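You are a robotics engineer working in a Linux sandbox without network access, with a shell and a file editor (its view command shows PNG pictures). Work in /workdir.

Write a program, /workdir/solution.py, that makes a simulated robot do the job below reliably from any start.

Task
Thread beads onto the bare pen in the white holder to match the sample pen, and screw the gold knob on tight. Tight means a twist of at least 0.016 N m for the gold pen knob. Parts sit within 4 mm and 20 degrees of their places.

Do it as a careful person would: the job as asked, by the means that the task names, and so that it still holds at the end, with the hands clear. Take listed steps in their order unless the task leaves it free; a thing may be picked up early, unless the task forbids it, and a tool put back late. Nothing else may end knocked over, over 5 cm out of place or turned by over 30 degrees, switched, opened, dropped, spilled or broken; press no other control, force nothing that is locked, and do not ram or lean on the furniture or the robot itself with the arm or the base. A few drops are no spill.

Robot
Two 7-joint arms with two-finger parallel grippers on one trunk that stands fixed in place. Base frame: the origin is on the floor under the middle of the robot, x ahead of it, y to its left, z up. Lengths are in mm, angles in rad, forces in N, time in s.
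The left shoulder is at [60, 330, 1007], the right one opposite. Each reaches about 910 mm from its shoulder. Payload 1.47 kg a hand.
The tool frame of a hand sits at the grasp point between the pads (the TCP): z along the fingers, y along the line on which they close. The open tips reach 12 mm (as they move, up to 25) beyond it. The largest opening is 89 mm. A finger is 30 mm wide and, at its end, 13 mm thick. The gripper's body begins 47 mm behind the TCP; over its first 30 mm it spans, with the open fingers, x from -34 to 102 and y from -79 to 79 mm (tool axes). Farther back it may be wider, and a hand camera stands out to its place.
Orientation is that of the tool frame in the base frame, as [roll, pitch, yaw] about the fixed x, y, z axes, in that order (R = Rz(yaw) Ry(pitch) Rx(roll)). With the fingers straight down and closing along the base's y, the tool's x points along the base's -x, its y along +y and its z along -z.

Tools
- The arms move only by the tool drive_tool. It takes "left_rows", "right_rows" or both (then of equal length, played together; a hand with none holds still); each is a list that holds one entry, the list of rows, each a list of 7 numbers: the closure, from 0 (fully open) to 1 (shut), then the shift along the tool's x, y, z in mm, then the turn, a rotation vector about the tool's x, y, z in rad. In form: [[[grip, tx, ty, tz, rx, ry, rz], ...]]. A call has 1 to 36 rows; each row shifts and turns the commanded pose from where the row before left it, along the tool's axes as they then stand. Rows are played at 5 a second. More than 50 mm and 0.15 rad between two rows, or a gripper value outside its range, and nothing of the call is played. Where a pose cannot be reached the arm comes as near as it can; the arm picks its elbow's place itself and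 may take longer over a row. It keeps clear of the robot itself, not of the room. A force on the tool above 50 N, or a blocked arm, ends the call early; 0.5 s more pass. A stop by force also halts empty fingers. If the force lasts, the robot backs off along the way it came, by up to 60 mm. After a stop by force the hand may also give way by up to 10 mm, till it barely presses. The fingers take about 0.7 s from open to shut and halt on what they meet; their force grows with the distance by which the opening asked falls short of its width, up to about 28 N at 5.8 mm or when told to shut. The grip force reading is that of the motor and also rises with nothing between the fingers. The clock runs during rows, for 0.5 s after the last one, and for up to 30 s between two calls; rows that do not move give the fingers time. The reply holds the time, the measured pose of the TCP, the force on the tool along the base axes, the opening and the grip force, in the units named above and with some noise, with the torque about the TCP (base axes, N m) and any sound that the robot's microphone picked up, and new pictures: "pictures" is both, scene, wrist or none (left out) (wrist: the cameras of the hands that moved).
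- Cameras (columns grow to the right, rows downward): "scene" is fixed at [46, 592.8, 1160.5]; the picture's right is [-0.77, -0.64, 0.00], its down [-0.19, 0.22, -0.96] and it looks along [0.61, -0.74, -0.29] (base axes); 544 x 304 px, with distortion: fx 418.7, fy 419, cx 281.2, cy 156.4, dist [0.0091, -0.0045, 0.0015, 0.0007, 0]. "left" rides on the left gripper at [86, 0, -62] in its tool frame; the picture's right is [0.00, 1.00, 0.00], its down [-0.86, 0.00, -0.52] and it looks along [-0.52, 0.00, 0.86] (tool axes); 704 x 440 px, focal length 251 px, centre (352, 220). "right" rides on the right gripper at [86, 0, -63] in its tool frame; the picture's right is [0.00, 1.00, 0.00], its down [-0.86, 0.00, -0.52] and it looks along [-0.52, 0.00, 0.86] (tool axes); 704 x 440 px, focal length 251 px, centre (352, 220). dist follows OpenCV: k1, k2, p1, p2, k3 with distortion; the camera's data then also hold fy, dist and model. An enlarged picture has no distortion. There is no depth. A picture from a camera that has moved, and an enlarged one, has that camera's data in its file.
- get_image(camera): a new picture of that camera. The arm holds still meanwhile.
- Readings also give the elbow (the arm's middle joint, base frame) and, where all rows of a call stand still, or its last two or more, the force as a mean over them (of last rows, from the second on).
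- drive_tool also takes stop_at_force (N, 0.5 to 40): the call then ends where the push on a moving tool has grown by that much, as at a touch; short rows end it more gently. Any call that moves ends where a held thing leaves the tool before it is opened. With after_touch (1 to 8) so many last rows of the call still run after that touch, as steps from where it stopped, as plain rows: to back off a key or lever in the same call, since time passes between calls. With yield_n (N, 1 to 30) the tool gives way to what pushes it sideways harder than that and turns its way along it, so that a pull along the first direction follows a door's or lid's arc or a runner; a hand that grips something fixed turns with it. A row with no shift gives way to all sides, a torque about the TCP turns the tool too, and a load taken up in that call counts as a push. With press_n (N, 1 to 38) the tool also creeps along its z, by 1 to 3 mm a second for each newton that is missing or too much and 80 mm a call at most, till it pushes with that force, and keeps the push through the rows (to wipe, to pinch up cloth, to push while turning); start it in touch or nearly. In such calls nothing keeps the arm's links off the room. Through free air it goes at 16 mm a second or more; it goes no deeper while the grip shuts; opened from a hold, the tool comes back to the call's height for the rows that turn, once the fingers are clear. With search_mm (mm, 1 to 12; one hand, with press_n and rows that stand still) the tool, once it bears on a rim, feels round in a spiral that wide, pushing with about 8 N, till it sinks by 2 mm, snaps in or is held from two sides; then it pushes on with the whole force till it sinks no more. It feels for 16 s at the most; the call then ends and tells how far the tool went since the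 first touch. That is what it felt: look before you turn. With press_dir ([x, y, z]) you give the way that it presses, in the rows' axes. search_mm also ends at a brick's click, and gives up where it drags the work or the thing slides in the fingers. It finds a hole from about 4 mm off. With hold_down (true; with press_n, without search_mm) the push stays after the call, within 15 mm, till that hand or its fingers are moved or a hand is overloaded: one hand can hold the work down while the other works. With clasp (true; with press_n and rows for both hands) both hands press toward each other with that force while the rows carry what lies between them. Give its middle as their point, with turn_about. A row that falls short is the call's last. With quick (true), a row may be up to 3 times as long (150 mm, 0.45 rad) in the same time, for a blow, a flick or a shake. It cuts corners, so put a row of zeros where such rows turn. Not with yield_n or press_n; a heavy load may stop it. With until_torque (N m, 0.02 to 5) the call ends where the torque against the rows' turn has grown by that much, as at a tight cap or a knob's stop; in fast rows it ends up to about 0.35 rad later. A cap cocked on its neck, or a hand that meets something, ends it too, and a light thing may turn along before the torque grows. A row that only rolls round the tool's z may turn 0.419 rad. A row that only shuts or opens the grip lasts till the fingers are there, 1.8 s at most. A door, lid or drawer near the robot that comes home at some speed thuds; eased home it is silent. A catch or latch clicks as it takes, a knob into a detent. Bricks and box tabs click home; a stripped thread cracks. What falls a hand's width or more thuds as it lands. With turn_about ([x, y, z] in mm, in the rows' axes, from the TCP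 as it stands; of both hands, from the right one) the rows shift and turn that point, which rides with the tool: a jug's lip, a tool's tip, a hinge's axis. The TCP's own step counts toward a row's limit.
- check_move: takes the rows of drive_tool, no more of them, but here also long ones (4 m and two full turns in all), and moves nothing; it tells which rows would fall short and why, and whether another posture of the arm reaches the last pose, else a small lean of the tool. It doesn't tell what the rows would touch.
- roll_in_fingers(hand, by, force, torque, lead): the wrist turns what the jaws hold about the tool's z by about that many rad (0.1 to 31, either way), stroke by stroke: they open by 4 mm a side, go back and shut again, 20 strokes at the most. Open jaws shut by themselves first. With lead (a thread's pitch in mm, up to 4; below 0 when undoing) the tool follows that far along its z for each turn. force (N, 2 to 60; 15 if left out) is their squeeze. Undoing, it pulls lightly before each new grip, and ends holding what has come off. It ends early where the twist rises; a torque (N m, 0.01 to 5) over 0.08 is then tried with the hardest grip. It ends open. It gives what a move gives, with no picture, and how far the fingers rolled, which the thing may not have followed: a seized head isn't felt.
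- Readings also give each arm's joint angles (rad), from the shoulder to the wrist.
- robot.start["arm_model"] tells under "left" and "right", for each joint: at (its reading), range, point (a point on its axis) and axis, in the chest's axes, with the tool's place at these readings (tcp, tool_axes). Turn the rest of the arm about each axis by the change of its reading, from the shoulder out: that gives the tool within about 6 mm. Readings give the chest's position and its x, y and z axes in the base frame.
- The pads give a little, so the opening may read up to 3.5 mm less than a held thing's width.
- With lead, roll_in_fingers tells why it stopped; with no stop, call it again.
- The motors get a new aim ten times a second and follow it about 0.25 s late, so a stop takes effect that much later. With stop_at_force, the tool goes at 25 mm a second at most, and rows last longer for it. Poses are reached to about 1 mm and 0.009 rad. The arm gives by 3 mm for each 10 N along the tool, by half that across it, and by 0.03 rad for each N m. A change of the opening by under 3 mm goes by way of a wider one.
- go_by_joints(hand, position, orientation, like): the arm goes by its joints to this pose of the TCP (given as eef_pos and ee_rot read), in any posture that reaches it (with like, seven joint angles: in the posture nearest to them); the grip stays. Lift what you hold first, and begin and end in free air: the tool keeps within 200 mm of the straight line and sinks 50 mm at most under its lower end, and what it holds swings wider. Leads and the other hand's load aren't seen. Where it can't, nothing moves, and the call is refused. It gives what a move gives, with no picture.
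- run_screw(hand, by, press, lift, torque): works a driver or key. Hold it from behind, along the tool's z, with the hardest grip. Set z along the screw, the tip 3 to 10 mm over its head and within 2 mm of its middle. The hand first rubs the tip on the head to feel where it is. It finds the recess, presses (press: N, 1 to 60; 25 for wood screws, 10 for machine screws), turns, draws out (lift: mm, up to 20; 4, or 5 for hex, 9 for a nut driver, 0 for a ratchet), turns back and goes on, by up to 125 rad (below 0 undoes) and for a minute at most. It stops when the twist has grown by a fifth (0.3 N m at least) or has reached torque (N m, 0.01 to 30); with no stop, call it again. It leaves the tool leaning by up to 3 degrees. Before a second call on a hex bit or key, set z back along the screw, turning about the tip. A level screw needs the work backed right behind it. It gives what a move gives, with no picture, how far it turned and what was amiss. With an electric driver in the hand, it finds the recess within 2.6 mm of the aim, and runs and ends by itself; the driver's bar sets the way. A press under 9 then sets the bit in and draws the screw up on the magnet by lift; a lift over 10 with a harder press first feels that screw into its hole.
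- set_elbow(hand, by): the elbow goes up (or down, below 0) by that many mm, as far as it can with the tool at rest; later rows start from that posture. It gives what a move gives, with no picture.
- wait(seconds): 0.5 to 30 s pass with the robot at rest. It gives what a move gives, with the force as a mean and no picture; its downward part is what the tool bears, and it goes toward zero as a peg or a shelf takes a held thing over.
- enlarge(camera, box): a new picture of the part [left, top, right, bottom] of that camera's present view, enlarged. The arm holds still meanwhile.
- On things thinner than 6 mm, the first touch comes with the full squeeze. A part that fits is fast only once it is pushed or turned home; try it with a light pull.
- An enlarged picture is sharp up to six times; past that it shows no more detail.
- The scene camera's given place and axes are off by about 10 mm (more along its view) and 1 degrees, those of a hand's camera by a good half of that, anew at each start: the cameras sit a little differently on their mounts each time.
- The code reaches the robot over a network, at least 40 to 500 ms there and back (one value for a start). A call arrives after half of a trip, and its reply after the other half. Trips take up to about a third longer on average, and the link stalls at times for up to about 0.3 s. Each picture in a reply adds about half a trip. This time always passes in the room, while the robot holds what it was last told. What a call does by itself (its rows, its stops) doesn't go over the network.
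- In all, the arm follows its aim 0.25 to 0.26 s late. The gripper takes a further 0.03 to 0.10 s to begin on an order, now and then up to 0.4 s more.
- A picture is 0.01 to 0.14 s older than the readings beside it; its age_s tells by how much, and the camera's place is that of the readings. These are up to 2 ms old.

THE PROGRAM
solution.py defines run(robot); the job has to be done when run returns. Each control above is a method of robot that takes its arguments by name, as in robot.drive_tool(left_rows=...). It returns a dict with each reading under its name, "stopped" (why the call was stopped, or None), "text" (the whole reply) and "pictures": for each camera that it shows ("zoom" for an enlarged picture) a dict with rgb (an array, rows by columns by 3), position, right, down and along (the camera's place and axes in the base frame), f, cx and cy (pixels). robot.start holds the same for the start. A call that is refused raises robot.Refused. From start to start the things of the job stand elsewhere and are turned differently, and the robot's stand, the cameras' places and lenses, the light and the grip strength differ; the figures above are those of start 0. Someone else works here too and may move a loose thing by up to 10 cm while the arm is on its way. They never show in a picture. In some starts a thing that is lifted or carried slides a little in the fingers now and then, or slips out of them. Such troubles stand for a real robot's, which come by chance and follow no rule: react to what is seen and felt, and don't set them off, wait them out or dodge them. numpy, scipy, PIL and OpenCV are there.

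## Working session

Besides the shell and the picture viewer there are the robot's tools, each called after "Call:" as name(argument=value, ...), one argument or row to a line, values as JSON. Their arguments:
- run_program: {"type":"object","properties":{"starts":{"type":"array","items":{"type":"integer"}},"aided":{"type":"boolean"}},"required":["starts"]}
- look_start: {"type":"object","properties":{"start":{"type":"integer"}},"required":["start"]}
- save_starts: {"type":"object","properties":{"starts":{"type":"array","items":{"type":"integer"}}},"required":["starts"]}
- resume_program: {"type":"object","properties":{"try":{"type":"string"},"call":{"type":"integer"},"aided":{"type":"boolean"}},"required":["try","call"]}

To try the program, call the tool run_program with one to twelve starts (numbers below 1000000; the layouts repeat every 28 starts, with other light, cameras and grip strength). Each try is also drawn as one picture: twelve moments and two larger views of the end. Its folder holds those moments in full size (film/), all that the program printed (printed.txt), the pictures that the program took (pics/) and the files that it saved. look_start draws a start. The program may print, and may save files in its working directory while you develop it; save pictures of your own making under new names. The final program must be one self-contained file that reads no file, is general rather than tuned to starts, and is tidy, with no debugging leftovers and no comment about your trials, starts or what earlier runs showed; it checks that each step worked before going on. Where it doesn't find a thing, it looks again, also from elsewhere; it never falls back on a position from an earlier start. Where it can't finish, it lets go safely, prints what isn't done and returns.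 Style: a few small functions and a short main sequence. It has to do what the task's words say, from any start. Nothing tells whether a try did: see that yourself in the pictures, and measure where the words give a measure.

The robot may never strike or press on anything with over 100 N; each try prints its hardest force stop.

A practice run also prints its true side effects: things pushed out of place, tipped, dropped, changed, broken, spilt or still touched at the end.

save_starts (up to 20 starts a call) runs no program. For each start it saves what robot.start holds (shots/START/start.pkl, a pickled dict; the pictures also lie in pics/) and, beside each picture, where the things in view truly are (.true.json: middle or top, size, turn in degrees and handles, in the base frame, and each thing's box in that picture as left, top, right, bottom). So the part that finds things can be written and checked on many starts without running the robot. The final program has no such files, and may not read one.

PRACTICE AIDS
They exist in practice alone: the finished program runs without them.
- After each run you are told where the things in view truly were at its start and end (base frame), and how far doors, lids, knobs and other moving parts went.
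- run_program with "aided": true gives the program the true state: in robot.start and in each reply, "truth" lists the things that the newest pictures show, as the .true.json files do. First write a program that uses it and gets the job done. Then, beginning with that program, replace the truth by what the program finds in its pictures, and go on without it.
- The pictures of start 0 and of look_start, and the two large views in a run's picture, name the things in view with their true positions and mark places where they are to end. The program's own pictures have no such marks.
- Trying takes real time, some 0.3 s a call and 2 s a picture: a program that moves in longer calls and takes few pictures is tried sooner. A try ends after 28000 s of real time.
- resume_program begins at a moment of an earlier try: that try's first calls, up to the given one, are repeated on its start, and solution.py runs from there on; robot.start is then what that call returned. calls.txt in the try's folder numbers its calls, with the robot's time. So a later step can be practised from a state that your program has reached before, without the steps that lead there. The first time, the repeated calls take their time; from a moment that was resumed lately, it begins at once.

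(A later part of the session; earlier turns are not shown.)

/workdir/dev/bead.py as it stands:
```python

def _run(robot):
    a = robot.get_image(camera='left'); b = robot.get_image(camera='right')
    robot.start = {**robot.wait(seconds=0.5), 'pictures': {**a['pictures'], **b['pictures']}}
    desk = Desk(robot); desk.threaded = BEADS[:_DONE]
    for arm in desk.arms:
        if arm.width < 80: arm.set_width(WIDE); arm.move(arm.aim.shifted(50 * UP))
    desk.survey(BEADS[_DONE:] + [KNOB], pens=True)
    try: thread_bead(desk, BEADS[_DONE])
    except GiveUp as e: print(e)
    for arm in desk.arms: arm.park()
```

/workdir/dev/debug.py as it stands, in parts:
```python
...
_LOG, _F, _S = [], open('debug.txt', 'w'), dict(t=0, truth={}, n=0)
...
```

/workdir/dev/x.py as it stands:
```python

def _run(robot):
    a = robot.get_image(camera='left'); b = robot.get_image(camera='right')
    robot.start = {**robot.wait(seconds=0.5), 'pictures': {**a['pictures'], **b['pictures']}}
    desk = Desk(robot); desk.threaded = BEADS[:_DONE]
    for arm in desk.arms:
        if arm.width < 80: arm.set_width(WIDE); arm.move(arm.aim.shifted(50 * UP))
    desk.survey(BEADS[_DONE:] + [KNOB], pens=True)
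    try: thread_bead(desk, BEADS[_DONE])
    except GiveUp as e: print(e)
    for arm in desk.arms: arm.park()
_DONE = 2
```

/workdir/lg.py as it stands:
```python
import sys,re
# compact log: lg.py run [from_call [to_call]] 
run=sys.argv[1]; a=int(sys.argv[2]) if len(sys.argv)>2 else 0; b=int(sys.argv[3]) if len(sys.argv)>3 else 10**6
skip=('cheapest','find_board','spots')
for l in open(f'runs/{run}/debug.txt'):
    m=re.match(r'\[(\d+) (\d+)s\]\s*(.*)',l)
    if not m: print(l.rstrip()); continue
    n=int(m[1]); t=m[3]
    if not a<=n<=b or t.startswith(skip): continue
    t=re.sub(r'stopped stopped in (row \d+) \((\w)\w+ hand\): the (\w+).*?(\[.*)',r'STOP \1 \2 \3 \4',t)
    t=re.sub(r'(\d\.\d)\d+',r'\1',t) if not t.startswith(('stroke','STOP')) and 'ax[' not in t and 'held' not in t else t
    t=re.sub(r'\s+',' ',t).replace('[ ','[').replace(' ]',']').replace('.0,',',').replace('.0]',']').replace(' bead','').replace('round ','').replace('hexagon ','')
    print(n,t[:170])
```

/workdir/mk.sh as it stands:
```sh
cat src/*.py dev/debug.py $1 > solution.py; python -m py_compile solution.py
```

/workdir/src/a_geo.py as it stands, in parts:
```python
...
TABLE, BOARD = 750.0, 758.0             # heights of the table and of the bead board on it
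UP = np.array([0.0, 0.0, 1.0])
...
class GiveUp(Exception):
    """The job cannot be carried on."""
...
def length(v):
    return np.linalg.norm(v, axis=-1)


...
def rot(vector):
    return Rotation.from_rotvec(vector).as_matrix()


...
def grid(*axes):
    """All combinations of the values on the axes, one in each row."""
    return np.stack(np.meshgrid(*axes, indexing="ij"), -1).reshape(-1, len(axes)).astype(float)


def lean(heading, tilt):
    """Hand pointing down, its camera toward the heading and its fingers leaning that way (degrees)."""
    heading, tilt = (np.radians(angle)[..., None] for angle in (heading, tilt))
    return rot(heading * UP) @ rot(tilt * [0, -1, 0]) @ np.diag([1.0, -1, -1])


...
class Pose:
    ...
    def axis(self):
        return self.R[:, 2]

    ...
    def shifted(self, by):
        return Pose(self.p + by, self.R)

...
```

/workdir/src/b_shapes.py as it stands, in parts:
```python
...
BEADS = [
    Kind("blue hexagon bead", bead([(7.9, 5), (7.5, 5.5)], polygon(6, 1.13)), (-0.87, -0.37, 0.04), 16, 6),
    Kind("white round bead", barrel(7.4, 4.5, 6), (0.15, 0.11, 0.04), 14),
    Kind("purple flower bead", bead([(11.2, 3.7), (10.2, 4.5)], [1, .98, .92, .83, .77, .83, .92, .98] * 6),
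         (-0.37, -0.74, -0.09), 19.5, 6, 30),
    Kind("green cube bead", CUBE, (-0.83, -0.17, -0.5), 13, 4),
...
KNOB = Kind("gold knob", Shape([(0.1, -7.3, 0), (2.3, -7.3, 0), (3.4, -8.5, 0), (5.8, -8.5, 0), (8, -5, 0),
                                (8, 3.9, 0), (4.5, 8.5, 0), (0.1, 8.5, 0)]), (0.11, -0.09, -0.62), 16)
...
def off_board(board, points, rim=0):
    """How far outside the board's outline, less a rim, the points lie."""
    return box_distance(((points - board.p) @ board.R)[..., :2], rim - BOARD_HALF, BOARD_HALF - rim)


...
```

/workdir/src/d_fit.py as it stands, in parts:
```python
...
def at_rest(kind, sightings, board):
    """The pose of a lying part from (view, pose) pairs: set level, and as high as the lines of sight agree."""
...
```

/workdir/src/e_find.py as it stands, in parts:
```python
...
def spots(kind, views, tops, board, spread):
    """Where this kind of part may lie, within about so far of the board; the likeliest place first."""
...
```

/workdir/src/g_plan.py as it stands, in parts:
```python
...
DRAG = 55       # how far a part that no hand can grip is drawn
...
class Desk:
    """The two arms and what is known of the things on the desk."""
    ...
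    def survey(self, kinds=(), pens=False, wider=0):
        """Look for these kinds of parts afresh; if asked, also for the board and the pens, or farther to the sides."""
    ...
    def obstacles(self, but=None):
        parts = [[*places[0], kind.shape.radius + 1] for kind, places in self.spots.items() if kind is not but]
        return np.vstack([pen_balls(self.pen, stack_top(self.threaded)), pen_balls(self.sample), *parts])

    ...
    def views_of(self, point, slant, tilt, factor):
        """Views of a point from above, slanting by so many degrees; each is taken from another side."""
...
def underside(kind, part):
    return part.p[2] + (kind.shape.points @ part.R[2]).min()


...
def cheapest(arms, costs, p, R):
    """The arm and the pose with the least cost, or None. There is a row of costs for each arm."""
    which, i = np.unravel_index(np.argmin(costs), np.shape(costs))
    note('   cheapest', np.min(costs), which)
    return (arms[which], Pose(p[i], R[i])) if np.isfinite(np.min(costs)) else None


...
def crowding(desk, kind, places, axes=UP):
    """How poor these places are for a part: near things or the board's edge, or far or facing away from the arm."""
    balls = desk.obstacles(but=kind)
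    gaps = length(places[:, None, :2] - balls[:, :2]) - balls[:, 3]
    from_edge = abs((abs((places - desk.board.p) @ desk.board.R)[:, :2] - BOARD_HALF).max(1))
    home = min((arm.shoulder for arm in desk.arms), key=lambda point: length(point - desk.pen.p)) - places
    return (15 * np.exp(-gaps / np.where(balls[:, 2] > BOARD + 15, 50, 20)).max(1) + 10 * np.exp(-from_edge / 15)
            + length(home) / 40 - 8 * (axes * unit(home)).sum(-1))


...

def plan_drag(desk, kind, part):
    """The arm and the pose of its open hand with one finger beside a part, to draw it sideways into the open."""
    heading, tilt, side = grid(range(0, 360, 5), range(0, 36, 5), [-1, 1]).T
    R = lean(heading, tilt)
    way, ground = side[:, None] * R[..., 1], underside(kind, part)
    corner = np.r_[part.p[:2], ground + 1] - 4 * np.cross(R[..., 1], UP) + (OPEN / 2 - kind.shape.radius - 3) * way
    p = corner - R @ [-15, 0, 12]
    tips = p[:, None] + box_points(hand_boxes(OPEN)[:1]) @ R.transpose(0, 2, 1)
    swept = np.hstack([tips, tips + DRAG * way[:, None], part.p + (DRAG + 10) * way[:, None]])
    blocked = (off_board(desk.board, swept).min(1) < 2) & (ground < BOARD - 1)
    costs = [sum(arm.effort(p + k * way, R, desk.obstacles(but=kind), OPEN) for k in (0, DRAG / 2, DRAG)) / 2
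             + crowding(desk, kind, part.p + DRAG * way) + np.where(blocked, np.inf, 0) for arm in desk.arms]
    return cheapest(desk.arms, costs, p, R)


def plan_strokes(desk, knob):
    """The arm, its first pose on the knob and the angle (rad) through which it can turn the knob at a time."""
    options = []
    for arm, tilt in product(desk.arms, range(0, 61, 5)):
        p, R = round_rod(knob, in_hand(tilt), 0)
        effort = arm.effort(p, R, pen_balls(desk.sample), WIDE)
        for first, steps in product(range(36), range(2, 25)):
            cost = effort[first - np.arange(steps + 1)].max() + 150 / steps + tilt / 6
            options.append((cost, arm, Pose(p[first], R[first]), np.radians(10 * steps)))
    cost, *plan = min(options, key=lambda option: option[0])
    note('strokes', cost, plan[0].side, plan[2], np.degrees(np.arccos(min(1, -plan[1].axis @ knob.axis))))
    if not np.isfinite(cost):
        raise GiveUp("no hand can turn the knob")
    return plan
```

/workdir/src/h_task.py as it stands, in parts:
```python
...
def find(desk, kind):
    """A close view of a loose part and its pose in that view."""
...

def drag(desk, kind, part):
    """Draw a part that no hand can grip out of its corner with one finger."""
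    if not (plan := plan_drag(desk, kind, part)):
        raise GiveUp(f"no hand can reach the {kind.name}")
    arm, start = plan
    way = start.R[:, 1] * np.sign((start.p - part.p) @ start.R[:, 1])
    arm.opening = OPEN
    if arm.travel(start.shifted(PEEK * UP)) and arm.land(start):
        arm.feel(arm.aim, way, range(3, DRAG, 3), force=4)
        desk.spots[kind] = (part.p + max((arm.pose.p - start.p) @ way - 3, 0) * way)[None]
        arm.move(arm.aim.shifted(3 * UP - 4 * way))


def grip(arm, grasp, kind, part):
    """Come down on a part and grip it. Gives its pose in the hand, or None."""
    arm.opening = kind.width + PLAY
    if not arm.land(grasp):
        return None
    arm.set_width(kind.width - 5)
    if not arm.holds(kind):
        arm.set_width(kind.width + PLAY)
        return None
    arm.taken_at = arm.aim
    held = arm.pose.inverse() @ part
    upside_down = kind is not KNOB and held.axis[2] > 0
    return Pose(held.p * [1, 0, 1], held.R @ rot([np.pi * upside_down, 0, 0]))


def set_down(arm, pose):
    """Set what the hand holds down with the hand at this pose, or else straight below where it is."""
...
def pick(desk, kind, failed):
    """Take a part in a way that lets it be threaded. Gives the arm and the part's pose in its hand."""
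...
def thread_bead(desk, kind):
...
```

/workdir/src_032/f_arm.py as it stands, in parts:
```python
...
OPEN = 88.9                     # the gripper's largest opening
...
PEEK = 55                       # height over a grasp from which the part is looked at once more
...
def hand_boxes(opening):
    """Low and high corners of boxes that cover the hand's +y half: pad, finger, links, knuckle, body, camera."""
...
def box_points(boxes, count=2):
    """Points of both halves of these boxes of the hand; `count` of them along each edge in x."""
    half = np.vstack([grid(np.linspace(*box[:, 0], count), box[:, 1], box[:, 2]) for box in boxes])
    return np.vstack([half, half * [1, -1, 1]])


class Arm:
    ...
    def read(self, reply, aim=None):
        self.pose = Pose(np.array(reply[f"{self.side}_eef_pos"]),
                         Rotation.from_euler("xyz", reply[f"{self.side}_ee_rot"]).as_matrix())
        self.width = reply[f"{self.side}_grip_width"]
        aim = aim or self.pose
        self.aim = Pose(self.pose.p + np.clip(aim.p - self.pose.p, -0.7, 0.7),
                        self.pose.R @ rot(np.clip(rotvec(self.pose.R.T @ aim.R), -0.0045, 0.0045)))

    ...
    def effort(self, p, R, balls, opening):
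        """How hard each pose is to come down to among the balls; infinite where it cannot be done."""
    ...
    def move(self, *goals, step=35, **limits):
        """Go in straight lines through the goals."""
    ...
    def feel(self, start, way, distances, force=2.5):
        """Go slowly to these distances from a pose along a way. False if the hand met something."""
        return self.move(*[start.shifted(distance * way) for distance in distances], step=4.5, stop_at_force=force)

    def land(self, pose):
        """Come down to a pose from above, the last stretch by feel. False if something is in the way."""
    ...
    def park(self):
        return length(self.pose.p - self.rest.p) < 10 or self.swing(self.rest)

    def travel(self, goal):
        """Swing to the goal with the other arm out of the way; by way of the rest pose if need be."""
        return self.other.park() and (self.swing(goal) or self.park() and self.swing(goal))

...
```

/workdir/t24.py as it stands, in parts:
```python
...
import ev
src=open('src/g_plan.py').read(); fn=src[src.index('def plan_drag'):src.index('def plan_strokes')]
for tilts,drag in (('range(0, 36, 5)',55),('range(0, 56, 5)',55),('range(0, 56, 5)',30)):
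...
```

```bash
cd /workdir && python - <<'EOF'
s=open('src/g_plan.py').read(); a=s.index('def plan_drag'); b=s.index('def plan_strokes')
open('src/g_plan.py','w').write(s[:a]+'''def plan_drag(desk, kind, part):
    """How to draw a part into the open with one finger of the open hand, set beside it or pressed on its top.

    Gives the arm, its first pose and the way, or None."""
    points = part.p + kind.shape.points @ part.R.T
    ground, top = points[:, 2].min(), points[points[:, 2] > points[:, 2].max() - 1].mean(0)
    heading, tilt, side, turn = grid(range(0, 360, 10), [0, 8, 16, 25, 35, 45, 55], [-1, 1], range(-45, 360, 45)).T
    R, beside = lean(heading, tilt), turn < 0
    inward = side[:, None] * R[..., 1]
    way = (rot(np.radians(np.maximum(turn, 0))[:, None] * UP) @ inward[..., None])[..., 0]
    flank = np.r_[part.p[:2], ground + 1] - 4 * np.cross(R[..., 1], UP) - (kind.shape.radius + 3) * inward
    p = np.where(beside[:, None], flank, top - UP + 3 * inward) + OPEN / 2 * inward - R @ [-15, 0, 12]
    tips = p[:, None] + box_points(hand_boxes(OPEN)[:1], 5) @ R.transpose(0, 2, 1)
    swept = np.hstack([tips, tips + DRAG * way[:, None]])
    low = np.where(swept[..., 2] < BOARD + 0.5, off_board(desk.board, swept), np.inf).min(1) < 2
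    climbs = (ground < BOARD - 1) & (off_board(desk.board, part.p + (DRAG + 10) * way) < 5)
    costs = sum(crowding(desk, kind, part.p + k * way) for k in (DRAG / 3, DRAG)) / 2 + 4 * ~beside
    totals = np.tile(np.where(low | climbs, np.inf, costs), (2, 1))
    for (arm, total), k in product(zip(desk.arms, totals), (0, DRAG / 2, DRAG)):
        ok = np.isfinite(total)
        total[ok] += arm.effort(p[ok] + k * way[ok], R[ok], desk.obstacles(but=kind), OPEN) / 2
    plan = cheapest(desk.arms, totals, p, R)
    return plan and (*plan, way[totals.min(0).argmin()])


'''+s[b:])
s=open('src/h_task.py').read(); a=s.index('def drag'); b=s.index('def grip')
open('src/h_task.py','w').write(s[:a]+'''def drag(desk, kind, part):
    """Draw a part that no hand can grip out of its corner with one finger."""
    if not (plan := plan_drag(desk, kind, part)):
        raise GiveUp(f"no hand can reach the {kind.name}")
    arm, start, way = plan
    arm.opening = OPEN
    if arm.travel(start.shifted(PEEK * UP)) and arm.land(start):
        arm.feel(arm.aim, way, range(3, DRAG, 3), force=4)
        desk.spots[kind] = (part.p + max((arm.pose.p - start.p) @ way - 3, 0) * way)[None]
        arm.move(arm.aim.shifted(3 * UP - 4 * way))


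'''+s[b:])
EOF
(python t32.py 100 edge any > o0.txt &  python t32.py 100 holder > o1.txt; wait); cat o0.txt o1.txt
```

```text
edge {'g': 79, 'sg': 6, 'X': 8, 'tg': 6, 'tsssX': 1} 30s
4:X:gol[ 836. -108.] pen[110. -17.] sam[52. 90.] bd[111. -37.] ax1
5:X:pin[ 724. -107.] pen[49. -3.] sam[55. 90.] bd[109. -39.] ax1
10:X:gol[822. -92.] pen[   9. -113.] sam[60.  3.] bd[ 112. -127.] ax0
12:X:pur[ 821. -159.] pen[ 70. -71.] sam[59. 36.] bd[111. -94.] ax1
28:X:pin[ 727. -126.] pen[ 52. -22.] sam[58. 71.] bd[112. -58.] ax1
57:X:yel[ 785. -204.] pen[172. -10.] sam[61.  9.] bd[ 111. -122.] ax1
67:X:gre[819. -62.] pen[  6. -83.] sam[57. 33.] bd[109. -97.] ax0
83:X:pur[ 841. -153.] pen[115. -62.] sam[58. 45.] bd[116. -82.] ax0
85:tsssX:blu[786. 219.] pen[ -6. 195.] sam[ 24. 314.] bd[ 76. 184.] ax0
any {'g': 92, 'sssg': 1, 'sg': 2, 'ssssX': 1, 'tg': 1, 'X': 2, 'ttg': 1} 35s
44:ssssX:blu[798. 149.] pen[123. 253.] sam[128. 346.] bd[183. 217.] ax0
54:X:whi[924. -29.] pen[319. 122.] sam[222.  85.] bd[272. -46.] ax1
57:X:yel[878.  -5.] pen[265. 189.] sam[155. 208.] bd[204.  77.] ax1
holder {'g': 35, 'tg': 30, 'tsg': 3, 'X': 19, 'sg': 13} 73s
5:X:pin[ 696. -143.] pen[ 21. -39.] sam[27. 54.] bd[ 81. -75.] ax1
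10:X:gol[851.  -8.] pen[ 38. -29.] sam[89. 87.] bd[141. -43.] ax0
14:X:pin[725. -59.] pen[ 56. -63.] sam[ 2. 46.] bd[ 57. -83.] ax0
22:X:pur[808. -72.] pen[ -5. -93.] sam[46. 23.] bd[  98. -107.] ax1
24:X:pur[781.  16.] pen[50. -4.] sam[119. 111.] bd[171. -19.] ax1
27:X:yel[714. -57.] pen[ 49. -17.] sam[-7. 91.] bd[ 50. -37.] ax1
33:X:gre[719. -48.] pen[18. 41.] sam[ 57. 147.] bd[109.  17.] ax1
37:X:yel[718. -59.] pen[ 49. -63.] sam[-4. 46.] bd[ 50. -83.] ax1
38:X:gre[703. -36.] pen[ 27. -43.] sam[24. 60.] bd[ 76. -70.] ax0
41:X:gol[ 669. -155.] pen[ -6. -51.] sam[-0. 42.] bd[ 54. -87.] ax1
59:X:red[818. -48.] pen[ 47. -11.] sam[56. 97.] bd[108. -33.] ax1
67:X:gre[834.  60.] pen[21. 39.] sam[ 72. 155.] bd[124.  25.] ax0
73:X:gre[793. -80.] pen[ 22. -43.] sam[31. 65.] bd[ 83. -65.] ax0
75:X:whi[ 671. -152.] pen[ -4. -48.] sam[ 1. 45.] bd[ 56. -84.] ax0
```

```bash
cd /workdir && python - <<'EOF'
def sub(f,a,b):
    s=open(f).read(); assert s.count(a)==1,(f,a,s.count(a)); open(f,'w').write(s.replace(a,b))
sub('src/g_plan.py','top - UP + 3 * inward)','top - 1.5 * UP + 3 * inward)')
sub('src/g_plan.py','''    Gives the arm, its first pose and the way, or None."""''','''    Gives the arm, its first pose, the way and how far (mm) to press down, or None."""''')
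sub('src/g_plan.py','''    plan = cheapest(desk.arms, totals, p, R)
    return plan and (*plan, way[totals.min(0).argmin()])''','''    plan, i = cheapest(desk.arms, totals, p, R), totals.min(0).argmin()
    return plan and (*plan, way[i], 0 if beside[i] else 1.5)''')
sub('src/g_plan.py','''    return (15 * np.exp(''','''    far = np.min([length(arm.shoulder - places) for arm in desk.arms], 0)
    return (15 * np.exp(''')
sub('src/g_plan.py','+ length(home) / 40 - 8 *','+ length(home) / 40 + np.maximum(far - 720, 0) / 5 - 8 *')
sub('src/h_task.py','''    arm, start, way = plan
''','''    arm, start, way, press = plan
''')
sub('src/h_task.py','arm.feel(arm.aim, way, range(3, DRAG, 3), force=4)','arm.feel(arm.aim.shifted(-press * UP), way, range(0, DRAG, 3), force=4 + 2 * press)')
sub('src/h_task.py','arm.move(arm.aim.shifted(3 * UP - 4 * way))','arm.move(arm.aim.shifted(3 * UP - 4 * way * (not press)))')
EOF
cat > dev/topdrag.py <<'EOF'

_ch = cheapest
def cheapest(arms, costs, p, R):
    if len(p) > 4000 and _S.get('top') is not None:
        costs += 1e3 * (np.arange(len(p)) % 9 == 0) + 1e2 * (abs(np.degrees(np.arccos(-R[:, 2, 2])) - _S['top']) > 3)
    return _ch(arms, costs, p, R)
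def _run(robot):
    desk = Desk(robot)
    desk.survey(BEADS + [KNOB], pens=True)
    for kind, tilt in zip(BEADS[:7] + [KNOB] + BEADS[:7], [25, 35, 45, 16, 0, 8, 25, 35, 55, 8, 16, 45, 35, 45, 0]):
        part = at_rest(kind, [find(desk, kind)], desk.board); _S['top'] = tilt
        name = kind.name.replace('gold', 'gold pen'); t0 = _S['truth'][name]
        arm, start, way, press = plan_drag(desk, kind, part)
        drag(desk, kind, part); f = _S['last'][arm.side + '_force']
        for v in islice(desk.views_of(desk.spots[kind][0], 25, 35, 2), 1): pass
        t1 = _S['truth'][name]; d = np.array(t1['centre']) - t0['centre']
        print(kind.name[:4], 'tilt', round(np.degrees(np.arccos(-start.axis[2]))), 'way', (start.R.T @ way).round(1), press, 'err', (part.p - t0['centre']).round(1), 'moved', round(d @ way), 'across', round(d @ np.cross(UP, way)), 'tilts', t0['tilt'], t1['tilt'], 'expected', round((desk.spots[kind][0] - part.p) @ way))
        desk.spots[kind] = np.array([t1['centre']], float)
    for arm in desk.arms: arm.park()
EOF
sh mk.sh dev/topdrag.py; (python t32.py 100 edge any > o0.txt &) 
```

```text
(no output)
```

Call:
run_program(
  starts=[1],
  aided=true,
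)

```text
start 1: the program ran to its end; ended at 569 s after 331 calls; force stops 0; side effects: bead pink on the floor; picture: runs/036_start1/film.png
truly, at the start (base frame, mm): bare pen stand middle [613.0, -194.0, 844.0], turned -5.0 degrees; blue hexagon bead middle [587.0, -37.0, 763.0], turned -47.0 degrees; white round bead middle [664.0, -289.0, 756.0], turned 151.0 degrees; purple flower bead middle [616.0, 218.0, 754.0], turned -97.0 degrees; green cube bead middle [740.0, 194.0, 756.0], turned -54.0 degrees; red barrel bead middle [758.0, 32.0, 764.0], turned 159.0 degrees; yellow star bead middle [765.0, -18.0, 762.0], turned -12.0 degrees; pink round bead middle [591.0, 155.0, 757.0], turned -128.0 degrees; gold pen knob middle [732.0, -104.0, 766.0], turned 120.0 degrees; black round bead middle [617.0, 22.0, 765.0], turned -68.0 degrees; orange cube bead middle [677.0, -29.0, 764.0], turned 24.0 degrees; cream bead board middle [674.0, -82.0, 754.0], turned -91.0 degrees; finished sample pen middle [724.0, -213.0, 849.0], turned -91.0 degrees
truly, at the end (base frame, mm): bare pen stand middle [613.0, -194.0, 844.0], turned -5.0 degrees; blue hexagon bead middle [586.0, -35.0, 763.0], turned -42.0 degrees; white round bead middle [648.0, -328.0, 756.0], turned 126.0 degrees; purple flower bead middle [530.0, 220.0, 754.0], turned -98.0 degrees; green cube bead middle [638.0, 160.0, 756.0], turned -54.0 degrees; red barrel bead middle [760.0, 34.0, 764.0], turned 160.0 degrees; yellow star bead middle [726.0, -42.0, 762.0], turned -10.0 degrees; pink round bead middle [598.0, 51.0, 8.0], turned -124.0 degrees; gold pen knob middle [717.0, -99.0, 766.0], turned 61.0 degrees
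truly, parts that move: top left drawer slides from 0 (shut) to 360 (open) mm: 0 at the start, 0 to 0 on the way, 0 at the end; middle left drawer slides from 0 (shut) to 360 (open) mm: 0 at the start, 0 to 0 on the way, 0 at the end
solution.py:1358: RuntimeWarning: invalid value encountered in arccos
  costs += 1e3 * (np.arange(len(p)) % 9 == 0) + 1e2 * (abs(np.degrees(np.arccos(-R[:, 2, 2])) - _S['top']) > 3)
blue tilt 25 way [0.9 0.  0.4] 1.5 err [-0.1  0.3  0.5] moved -3 across 1 tilts 0 0 expected 52
whit tilt 35 way [-0.6  0.7 -0.4] 1.5 err [ 0.2 -0.1  0. ] moved 26 across 1 tilts 0 55 expected 51
purp tilt 45 way [ 0. -1.  0.] 1.5 err [ 2.  -2.1  0.5] moved 54 across 1 tilts 0 0 expected 51
gree tilt 16 way [-0.7  0.7 -0.2] 1.5 err [-0.2  0.4  0.5] moved 54 across 1 tilts 0 0 expected 50
red  tilt 35 way [-0.8 -0.  -0.6] 1.5 err [ 1.6 -1.4  0.5] moved 0 across -1 tilts 0 0 expected 52
yell tilt 45 way [-0.5  0.7 -0.5] 1.5 err [ 2.  -0.4  0.5] moved 34 across -2 tilts 0 0 expected 32
pink tilt 25 way [-0.6 -0.7 -0.3] 1.5 err [ 1.3 -2.   0. ] moved 56 across 1 tilts 0 0 expected 52
gold tilt 35 way [-0.6 -0.7 -0.4] 1.5 err [-0.6 -0.1  0.5] moved 16 across 2 tilts 0 93 expected 51
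blue tilt 55 way [0.6 0.  0.8] 1.5 err [-0.2 -0.8  0.5] moved 1 across 0 tilts 0 0 expected 52
whit tilt 8 way [-0.7  0.7 -0.1] 1.5 err [-0.4 -0.1  0.5] moved 17 across 3 tilts 55 180 expected 49
purp tilt 16 way [-0.7  0.7 -0.2] 1.5 err [ 0.3 -0.3  0.5] moved 54 across 1 tilts 0 0 expected 51
gree tilt 45 way [-0.7 -0.  -0.7] 1.5 err [ 2.2 -1.6  0.5] moved 53 across 1 tilts 0 0 expected 50
red  tilt 35 way [-0.8 -0.  -0.6] 1.5 err [-0.3 -0.2  0.5] moved -2 across -2 tilts 0 0 expected 52
yell tilt 45 way [-0.5  0.7 -0.5] 1.5 err [ 1.8 -0.6  0.5] moved 12 across -1 tilts 0 0 expected 51
pink tilt 0 way [0. 1. 0.] 1.5 err [ 1.2 -1.5  0. ] moved 35 across 111 tilts 0 126 expected 51
```

```bash
cd /workdir && python lg.py 036_start1 34 | grep -E "STOP|at_rest|OFF|text" | cut -c1-140; cat o0.txt
```

```text
38 at_rest -> [586.94 -36.7 763.5] ax[-0. -0. 1.] TRUE [587, -37, 763] tilt 0
60 at_rest -> [664.24 -289.06 756.] ax[0. 0. 1.] TRUE [664, -289, 756] tilt 0
66 STOP row 9 r force [-0.7 0.4 0.9] [0.02 0.02 0.]
81 at_rest -> [617.99 215.91 754.5] ax[-0. 0. 1.] TRUE [616, 218, 754] tilt 0
101 at_rest -> [739.8 194.35 756.5] ax[0. 0. -1.] TRUE [740, 194, 756] tilt 0
121 at_rest -> [759.64 30.64 764.5] ax[0. -0. -1.] TRUE [758, 32, 764] tilt 0
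127 STOP row 9 l force [-0.2 -0.3 1.1] [-0.06 0.04 0.04]
140 at_rest -> [767.03 -18.43 762.5] ax[0. -0. -1.] TRUE [765, -18, 762] tilt 0
147 STOP row 15 l force [-1.2 0.8 2.8] [-0.17 0.06 -0.07]
158 at_rest -> [592.28 153.02 757.] ax[-0. -0. -1.] TRUE [591, 155, 757] tilt 0
178 at_rest -> [731.42 -104.15 766.5] ax[0. 0. 1.] TRUE [732, -104, 766] tilt 0
184 STOP row 9 r force [0.3 -0.7 0.2] [-0.07 -0.01 0.01]
197 at_rest -> [584.75 -35.84 763.5] ax[0. -0. -1.] TRUE [585, -35, 763] tilt 0
215 at_rest -> [657.56 -314.11 757.46] ax[-0.34 -0.66 0.67] TRUE [658, -314, 757] tilt 55
233 at_rest -> [574.25 251.73 754.5] ax[0. -0. -1.] TRUE [574, 252, 754] tilt 0
241 STOP row 9 l force [-0.6 -0.1 -0.3] [-0.05 -0.02 -0.02]
254 at_rest -> [690.22 177.36 756.5] ax[-0. -0. 1.] TRUE [688, 179, 756] tilt 0
262 STOP row 9 r force [0.4 -0.2 2.2] [0.05 0.03 0.01]
275 at_rest -> [757.71 32.82 764.5] ax[-0. 0. 1.] TRUE [758, 33, 764] tilt 0
283 STOP row 9 l force [0.8 -0.5 0.3] [-0.01 0.03 0.03]
296 at_rest -> [737.79 -36.64 762.5] ax[0. -0. -1.] TRUE [736, -36, 762] tilt 0
302 STOP row 9 l force [0.3 0. 1.] [-0.06 0.01 0.02]
315 at_rest -> [536.18 147.49 757.] ax[0. 0. 1.] TRUE [535, 149, 757] tilt 0
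322 text ['heard: thud, thud']
edge {'g': 79, 'sg': 7, 'X': 8, 'tg': 5, 'tsg': 1} 31s
4:X:gol[ 836. -108.] pen[110. -17.] sam[52. 90.] bd[111. -37.] ax1
5:X:pin[ 724. -107.] pen[49. -3.] sam[55. 90.] bd[109. -39.] ax1
10:X:gol[822. -92.] pen[   9. -113.] sam[60.  3.] bd[ 112. -127.] ax0
12:X:pur[ 821. -159.] pen[ 70. -71.] sam[59. 36.] bd[111. -94.] ax1
28:X:pin[ 727. -126.] pen[ 52. -22.] sam[58. 71.] bd[112. -58.] ax1
57:X:yel[ 785. -204.] pen[172. -10.] sam[61.  9.] bd[ 111. -122.] ax1
67:X:gre[819. -62.] pen[  6. -83.] sam[57. 33.] bd[109. -97.] ax0
83:X:pur[ 841. -153.] pen[115. -62.] sam[58. 45.] bd[116. -82.] ax0
any {'g': 92, 'tg': 2, 'sg': 3, 'X': 2, 'ttg': 1} 31s
54:X:whi[924. -29.] pen[319. 122.] sam[222.  85.] bd[272. -46.] ax1
57:X:yel[878.  -5.] pen[265. 189.] sam[155. 208.] bd[204.  77.] ax1
```

```bash
cd /workdir && python - <<'EOF'
def sub(f,a,b):
    s=open(f).read(); assert s.count(a)==1,(f,a,s.count(a)); open(f,'w').write(s.replace(a,b))
sub('src/g_plan.py','top - 1.5 * UP + 3 * inward)','top - 3 * UP + 3 * inward)')
sub('src/g_plan.py','/ 2 + 4 * ~beside','/ 2 + 25 * ~beside')
EOF
python t32.py 100 edge any | cut -c1-100; (cat dev/bead.py; echo "_DONE = 2") > dev/x.py; sh mk.sh dev/x.py
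```

```text
edge {'g': 79, 'sg': 9, 'X': 8, 'tg': 3, 'ssg': 1} 25s
4:X:gol[ 836. -108.] pen[110. -17.] sam[52. 90.] bd[111. -37.] ax1
5:X:pin[ 724. -107.] pen[49. -3.] sam[55. 90.] bd[109. -39.] ax1
10:X:gol[822. -92.] pen[   9. -113.] sam[60.  3.] bd[ 112. -127.] ax0
12:X:pur[ 821. -159.] pen[ 70. -71.] sam[59. 36.] bd[111. -94.] ax1
28:X:pin[ 727. -126.] pen[ 52. -22.] sam[58. 71.] bd[112. -58.] ax1
57:X:yel[ 785. -204.] pen[172. -10.] sam[61.  9.] bd[ 111. -122.] ax1
67:X:gre[819. -62.] pen[  6. -83.] sam[57. 33.] bd[109. -97.] ax0
83:X:pur[ 841. -153.] pen[115. -62.] sam[58. 45.] bd[116. -82.] ax0
any {'g': 92, 'ssg': 1, 'sg': 4, 'X': 3} 30s
54:X:whi[924. -29.] pen[319. 122.] sam[222.  85.] bd[272. -46.] ax1
57:X:yel[878.  -5.] pen[265. 189.] sam[155. 208.] bd[204.  77.] ax1
87:X:red[802. -66.] pen[51. 22.] sam[ 40. 129.] bd[92. -1.] ax1
```

Call:
resume_program(
  try="034_start121",
  call=129,
)

```text
start 121: the program ran to its end; ended at 405 s after 139 calls; force stops 0; side effects: none; picture: runs/037_start121/film.png
truly, at the start (base frame, mm): bare pen stand middle [649.0, -44.0, 844.0], turned 176.0 degrees; blue hexagon bead middle [785.0, -36.0, 763.0], turned -159.0 degrees; white round bead middle [629.0, 45.0, 764.0], turned 142.0 degrees; purple flower bead middle [705.0, 302.0, 754.0], turned 84.0 degrees; green cube bead middle [762.0, 270.0, 756.0], turned 54.0 degrees; red barrel bead middle [628.0, 188.0, 764.0], turned 22.0 degrees; yellow star bead middle [733.0, -179.0, 754.0], turned 22.0 degrees; pink round bead middle [648.0, 290.0, 757.0], turned -118.0 degrees; gold pen knob middle [783.0, 58.0, 766.0], turned 94.0 degrees; black round bead middle [651.0, 138.0, 765.0], turned -67.0 degrees; orange cube bead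 middle [712.0, 88.0, 764.0], turned 25.0 degrees; finished sample pen middle [762.0, -95.0, 849.0], turned -90.0 degrees; cream bead board middle [710.0, 35.0, 754.0], turned -90.0 degrees
truly, at the end (base frame, mm): bare pen stand middle [649.0, -44.0, 844.0], turned 176.0 degrees; blue hexagon bead middle [649.0, -44.0, 847.0], turned -155.0 degrees; white round bead middle [648.0, -44.0, 859.0], turned 23.0 degrees; purple flower bead middle [649.0, -45.0, 869.0], turned -127.0 degrees; green cube bead middle [762.0, 270.0, 756.0], turned 54.0 degrees; red barrel bead middle [628.0, 188.0, 764.0], turned 22.0 degrees; yellow star bead middle [733.0, -179.0, 754.0], turned 22.0 degrees; pink round bead middle [648.0, 290.0, 757.0], turned -118.0 degrees; gold pen knob middle [783.0, 58.0, 766.0], turned 94.0 degrees
truly, parts that move: top left drawer slides from 0 (shut) to 360 (open) mm: 0 at the start, 0 to 0 on the way, 0 at the end
```

```bash
cd /workdir && python lg.py 037_start121 | cut -c1-160
```

```text
7 SURVEY {'pens': True}
41 find_pens -> [649.7 -43.91 756.38] ax[0. 0. 1.] [763.1 -95.02 756.66] ax[0. 0. 1.] 
45 locate purple flower 6.7 0.9 4.0
45 locate -> [787.21 215.67 755.46] ax[-0.04 -0.66 -0.75] 
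45 at_rest -> [785.13 214.51 760.22] ax[-0.04 -0.66 -0.75] 
45 plan purple flower 0 cost inf tilt -90.00 hold 0.53 held [-12.4 -0. 24.47] roll 2.28
60 locate purple flower 2.1 0.1 0.2
60 locate -> None 
60 SURVEY {'wider': 0}
97 locate purple flower 8.9 0.9 4.2
97 locate -> [783.84 225.03 753.46] ax[-0.05 0.04 1.] 
97 at_rest -> [783.39 224.77 754.5] ax[-0. -0. 1.] 
97 plan purple flower 0 cost inf tilt -20.00 hold -14.40 held [-12.4 0. 39.4] roll -2.71
105 STOP row 8 l force [0.9 0. -0.5] [-0.02 0.01 0.02]
110 locate purple flower 8.8 0.8 4.1
110 locate -> [784.36 226.77 753.46] ax[-0.05 -0.04 1.] 
110 at_rest -> [783.86 226.76 754.5] ax[-0. -0. 1.] 
110 plan purple flower 0 cost 26.15 tilt 55.00 hold 2.60 held [-12.4 0. 22.25] roll -1.46
115 locate purple flower 7.4 0.7 4.1
115 locate -> [784.38 226.92 753.99] ax[-0.01 -0. 1.] 
115 at_rest -> [784.37 226.95 754.5] ax[0. 0. -1.] 
115 plan purple flower 0 cost 26.62 tilt 55.00 hold 2.60 held [-12.4 0. 22.25] roll -1.47
118 width left 14.5 -> 22.1 21.8 [-0.9 -0.4 0.3] at [781. 237.9 777.5]
124 posture left [-0.4 0.3 1.0 2.0 1.1 0.2 -1.6] z 977.7
125 rod_tip 3.9
125 rod_tip -> [650.1 -42.6 928.7] 
127 follow purple flower 28.8 0.1 3.9
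127 follow -> [653.56 -42.26 942.06] ax[-0. 0.01 1.] 
127 held [-12.28 -0. 22.56] [0.82 0. -0.57] seen [-12.63 -1.72 23.05] [0.82 0.01 -0.58]
129 depth 24.1 24.0
136 beads_on -> blu whi pur 
139 END
```

```bash
cd /workdir && cat > dev/far.py <<'EOF'

def _run(robot):
    desk = Desk(robot)
    desk.survey(BEADS + [KNOB], pens=True)
    for kind, xy in ((BEADS[2], [680, 560]), (BEADS[1], [640, -560]), (BEADS[6], [700, 660])):
        arm, held = pick(desk, kind, [])
        if xy[1] * arm.sign < 0:
            mid = Pose(np.r_[650, -100, arm.taken_at.p[2]], arm.taken_at.R)
        part = arm.taken_at @ held
        set_down(arm, Pose(np.r_[xy, arm.taken_at.p[2] - underside(kind, part) + TABLE], arm.taken_at.R))
    try:
        for kind in (BEADS[2], BEADS[1], BEADS[6]): thread_bead(desk, kind)
    except GiveUp as e: print(e)
    for arm in desk.arms: arm.park()
EOF
sh mk.sh dev/far.py
```

```text
(no output)
```

Call:
run_program(
  starts=[1],
  aided=true,
)

```text
start 1: the program ran to its end; ended at 1025 s after 755 calls; force stops 0; side effects: bead pink on the floor; picture: runs/038_start1/film.png
truly, at the start (base frame, mm): bare pen stand middle [613.0, -194.0, 844.0], turned -5.0 degrees; blue hexagon bead middle [587.0, -37.0, 763.0], turned -47.0 degrees; white round bead middle [664.0, -289.0, 756.0], turned 151.0 degrees; purple flower bead middle [616.0, 218.0, 754.0], turned -97.0 degrees; green cube bead middle [740.0, 194.0, 756.0], turned -54.0 degrees; red barrel bead middle [758.0, 32.0, 764.0], turned 159.0 degrees; yellow star bead middle [765.0, -18.0, 762.0], turned -12.0 degrees; pink round bead middle [591.0, 155.0, 757.0], turned -128.0 degrees; gold pen knob middle [732.0, -104.0, 766.0], turned 120.0 degrees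; black round bead middle [617.0, 22.0, 765.0], turned -68.0 degrees; orange cube bead middle [677.0, -29.0, 764.0], turned 24.0 degrees; cream bead board middle [674.0, -82.0, 754.0], turned -91.0 degrees; finished sample pen middle [724.0, -213.0, 849.0], turned -91.0 degrees
truly, at the end (base frame, mm): bare pen stand middle [613.0, -194.0, 844.0], turned -5.0 degrees; blue hexagon bead middle [587.0, -37.0, 763.0], turned -47.0 degrees; white round bead middle [613.0, -194.0, 857.0], turned -167.0 degrees; purple flower bead middle [613.0, -195.0, 846.0], turned 146.0 degrees; green cube bead middle [740.0, 194.0, 756.0], turned -54.0 degrees; red barrel bead middle [758.0, 32.0, 764.0], turned 159.0 degrees; yellow star bead middle [765.0, -18.0, 762.0], turned -12.0 degrees; pink round bead middle [571.0, 280.0, 8.0], turned 75.0 degrees; gold pen knob middle [732.0, -104.0, 766.0], turned 120.0 degrees
truly, parts that move: top left drawer slides from 0 (shut) to 360 (open) mm: 0 at the start, 0 to 0 on the way, 0 at the end; middle left drawer slides from 0 (shut) to 360 (open) mm: 0 at the start, 0 to 0 on the way, 0 at the end
the pink round bead was not found
```

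```bash
cd /workdir && python lg.py 038_start1 34 480| grep -vE "posture|plan|rod_tip|follow|held" | cut -c1-130 | awk 'BEGIN{ORS=" | "} {print}' | fold -w 4000
```

```text
34 find_pens -> [612.56 -194.21 759.42] ax[0.01 0. 1.] [723.59 -212.83 757.92] ax[0. -0.01 1.]  | 38 locate purple flower 8.6 0.9 4.0 | 38 locate -> [616.45 217.76 754.82] ax[0.02 -0.02 -1.] TRUE [616, 218, 754] tilt 0 | 38 at_rest -> [616.58 217.84 754.5] ax[-0. -0. 1.] TRUE [616, 218, 754] tilt 0 | 43 locate purple flower 7.5 0.8 3.9 | 43 locate -> [616.55 218.45 754.66] ax[0.01 0.03 1.] TRUE [616, 218, 754] tilt 0 | 43 at_rest -> [616.54 218.43 754.5] ax[-0. 0. 1.] TRUE [616, 218, 754] tilt 0 | 46 width right 14.5 -> 19.1 11.4 [-0.1 -0.7 0.4] at [614.8 215.1 779.5] | 50 text ['right hand out of reach, approached as far as the arm can: row 2 (row 2: the arm is stretched; short by 36.0 mm and 0.0  | 50 OFF right [-135.9 -194.4 184.2] 0.0 | 56 text ['right hand out of reach, approached as far as the arm can: row 2 (row 2: the arm is stretched; short by 36.0 mm and 0.0  | 56 OFF right [-136.5 -194.3 184.7] 0.0 | 58 STOP row 20 r force [-0.1 0.2 0.4] [0. -0.03 0.] | 64 locate white 7.8 0.9 3.5 | 64 locate -> [664.13 -288.91 756.55] ax[-0.02 -0.02 -1.] TRUE [664, -289, 756] tilt 0 | 64 at_rest -> [664.37 -288.9 756.] ax[0. 0. 1.] TRUE [664, -289, 756] tilt 0 | 69 locate white 7.3 0.9 3.5 | 69 locate -> [665.52 -288.99 756.4] ax[0.01 -0.01 -1.] TRUE [664, -289, 756] tilt 0 | 69 at_rest -> [665.25 -288.99 756.] ax[-0. -0. -1.] TRUE [664, -289, 756] tilt 0 | 72 width right 9 -> 14.1 12.8 [0. -0.1 0.6] at [664.6 -288.6 775.1] | 86 locate pink 8.3 0.9 4.3 | 86 locate -> [591.85 152.68 757.97] ax[0.01 -0.03 -1.] TRUE [591, 155, 757] tilt 0 | 86 at_rest -> [592.3 152.71 757.] ax[-0. -0. -1.] TRUE [591, 155, 757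] tilt 0 | 93 locate pink 8.4 0.9 4.2 | 93 locate -> [591.16 154.83 756.46] ax[-0. 0.02 1.] TRUE [591, 155, 757] tilt 0 | 93 at_rest -> [591.33 154.94 757.] ax[-0. -0. -1.] TRUE [591, 155, 757] tilt 0 | 96 width right 11 -> 16.2 12.1 [0.4 -0.2 0.7] at [590.7 155.4 779.7] | 100 text ['right hand out of reach, approached as far as the arm can: row 2 (row 2: the arm is stretched; short by 36.0 mm and 0.0 | 100 OFF right [-225.8 -349.9 187.4] 0.0 | 106 text ['right hand out of reach, approached as far as the arm can: row 2 (row 2: the arm is stretched; short by 36.0 mm and 0.0 | 106 OFF right [-226. -348.8 186.8] 0.0 | 109 text ['heard: thud, thud'] | 114 locate purple flower 0.1 0.1 0.0 | 114 locate -> None TRUE [544, 366, 754] tilt 0 | 114 SURVEY {'wider': 0} | 153 locate purple flower 8.5 0.9 3.9 | 153 locate -> [543.35 365.46 755.51] ax[0.03 -0.02 -1.] TRUE [544, 366, 754] tilt 0 | 153 at_rest -> [543.56 365.86 754.5] ax[0. -0. -1.] TRUE [544, 366, 754] tilt 0 | 160 locate purple flower 7.2 0.7 3.7 | 160 locate -> [544.34 363.89 754.48] ax[0.01 0. 1.] TRUE [544, 366, 754] tilt 0 | 160 at_rest -> [544.35 363.89 754.5] ax[0. 0. 1.] TRUE [544, 366, 754] tilt 0 | 163 width left 14.5 -> 19.5 12.2 [0. -0.1 -0.3] at [542.4 361.6 779.4] | 174 depth 25.3 24.0 | 181 beads_on -> pur  | 186 locate white 0.1 0.7 0.0 | 186 locate -> None TRUE [640, -559, 756] tilt 0 | 186 SURVEY {'wider': 0} | 223 locate white 5.3 0.8 1.6 | 223 locate -> None TRUE [640, -559, 756] tilt 0 | 228 locate white 3.8 0.8 1.4 | 228 locate -> None TRUE [640, -559, 756] tilt 0 | 233 locate white 2.8 0.9 1.6 | 233 locate -> None TRUE [640, -559, 756] tilt 0 | 238 locate white 3.4 0.8 1.3 | 238 locate -> None TRUE [640, -559, 756] tilt 0 | 243 locate white 3.7 0.9 1.5 | 243 locate -> None TRUE [640, -559, 756] tilt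 0 | 248 locate white 4.7 0.8 1.8 | 248 locate -> None TRUE [640, -559, 756] tilt 0 | 253 locate white 6.2 0.3 3.3 | 253 locate -> None TRUE [640, -559, 756] tilt 0 | 253 SURVEY {'wider': 250} | 296 locate white 7.4 0.9 3.1 | 296 locate -> [639.93 -559.58 755.99] ax[0.01 0.01 1.] TRUE [640, -559, 756] tilt 0 | 296 at_rest -> [639.93 -559.58 756.] ax[0. 0. 1.] TRUE [640, -559, 756] tilt 0 | 301 locate white 7.1 0.9 3.4 | 301 locate -> [640.79 -560.05 756.53] ax[0. 0. -1.] TRUE [640, -559, 756] tilt 0 | 301 at_rest -> [640.47 -559.93 756.] ax[-0. 0. 1.] TRUE [640, 
-559, 756] tilt 0 | 304 width right 9 -> 14.2 13.2 [-0.1 -0.8 -0.5] at [640.9 -561. 775.4] | 315 depth 27.8 27.0 | 322 beads_on -> pur whi  | 327 locate pink 0.1 0.1 0.0 | 327 locate -> None TRUE [571, 280, 8] tilt 126 | 327 SURVEY {'wider': 0} | 366 locate pink 4.1 0.1 2.1 | 366 locate -> None TRUE [571, 280, 8] tilt 126 | 373 locate pink 2.9 0.9 1.2 | 373 locate -> None TRUE [571, 280, 8] tilt 126 | 378 locate pink 4.2 0.0 1.9 | 378 locate -> None TRUE [571, 280, 8] tilt 126 | 383 locate pink 3.7 0.1 1.4 | 383 locate -> None TRUE [571, 280, 8] tilt 126 | 388 locate pink 4.9 0.0 2.4 | 388 locate -> None TRUE [571, 280, 8] tilt 126 | 393 locate pink 2.9 0.9 1.3 | 393 locate -> None TRUE [571, 280, 8] tilt 126 | 398 locate pink 4.6 0.1 2.2 | 398 locate -> None TRUE [571, 280, 8] tilt 126 | 398 SURVEY {'wider': 250} | 441 locate pink 2.9 0.9 1.3 | 441 locate -> None TRUE [571, 280, 8] tilt 126 | 446 locate pink 4.2 0.2 2.2 | 446 locate -> None TRUE [571, 280, 8] tilt 126 | 451 locate pink 2.3 0.9 0.7 | 451 locate -> None TRUE [571, 280, 8] tilt 126 | 456 locate pink 2.2 0.9 0.3 | 456 locate -> None TRUE [571, 280, 8] tilt 126 | 461 locate pink 0.7 0.9 0.2 | 461 locate -> None TRUE [571, 280, 8] tilt 126 | 466 locate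 pink 2.1 0.9 0.1 | 466 locate -> None TRUE [571, 280, 8] tilt 126 | 471 locate pink 2.0 0.9 0.2 | 471 locate -> None TRUE [571, 280, 8] tilt 126 | 476 locate pink 3.6 0.1 1.4 | 476 locate -> None TRUE [571, 280, 8] tilt 126 | 476 SURVEY {'wider': 0} | 
```

```bash
cd /workdir && cat mk.sh && wc -l src/*.py && ls && ls runs 2>/dev/null | tail -5
```

```text
cat src/*.py dev/debug.py $1 > solution.py; python -m py_compile solution.py
   81 src/a_geo.py
  111 src/b_shapes.py
  119 src/c_view.py
  160 src/d_fit.py
   81 src/e_find.py
  187 src/f_arm.py
  216 src/g_plan.py
  317 src/h_task.py
 1272 total
__pycache__
cache
cal.py
cal2.py
cal3.py
dev
dl.py
ev.py
g.py
kin.py
lg.py
mk.sh
mont.py
o0.txt
o1.txt
o7.txt
pics
rl.py
runs
shots
solution.py
src
src_022
src_023
src_027
src_032
start0
t1.py
t10.py
t11.py
t12.py
t13.py
t14.py
t15.py
t16.py
t17.py
t18.py
t19.py
t2.py
t20.py
t21.py
t22.py
t23.py
t24.py
t25.py
t26.py
t27.py
t28.py
t29.py
t3.py
t30.py
t31.py
t32.py
t4.py
t5.py
t6.py
t7.py
t8.py
t9.py
tab.py
z1.py
z10.py
z11.py
z12.py
z13.py
z14.py
z15.py
z16.py
z17.py
z18.py
z2.py
z3.py
z4.py
z5.py
z6.py
z7.py
z8.py
z9.py
034_start139
035_start121
036_start1
037_start121
038_start1
```

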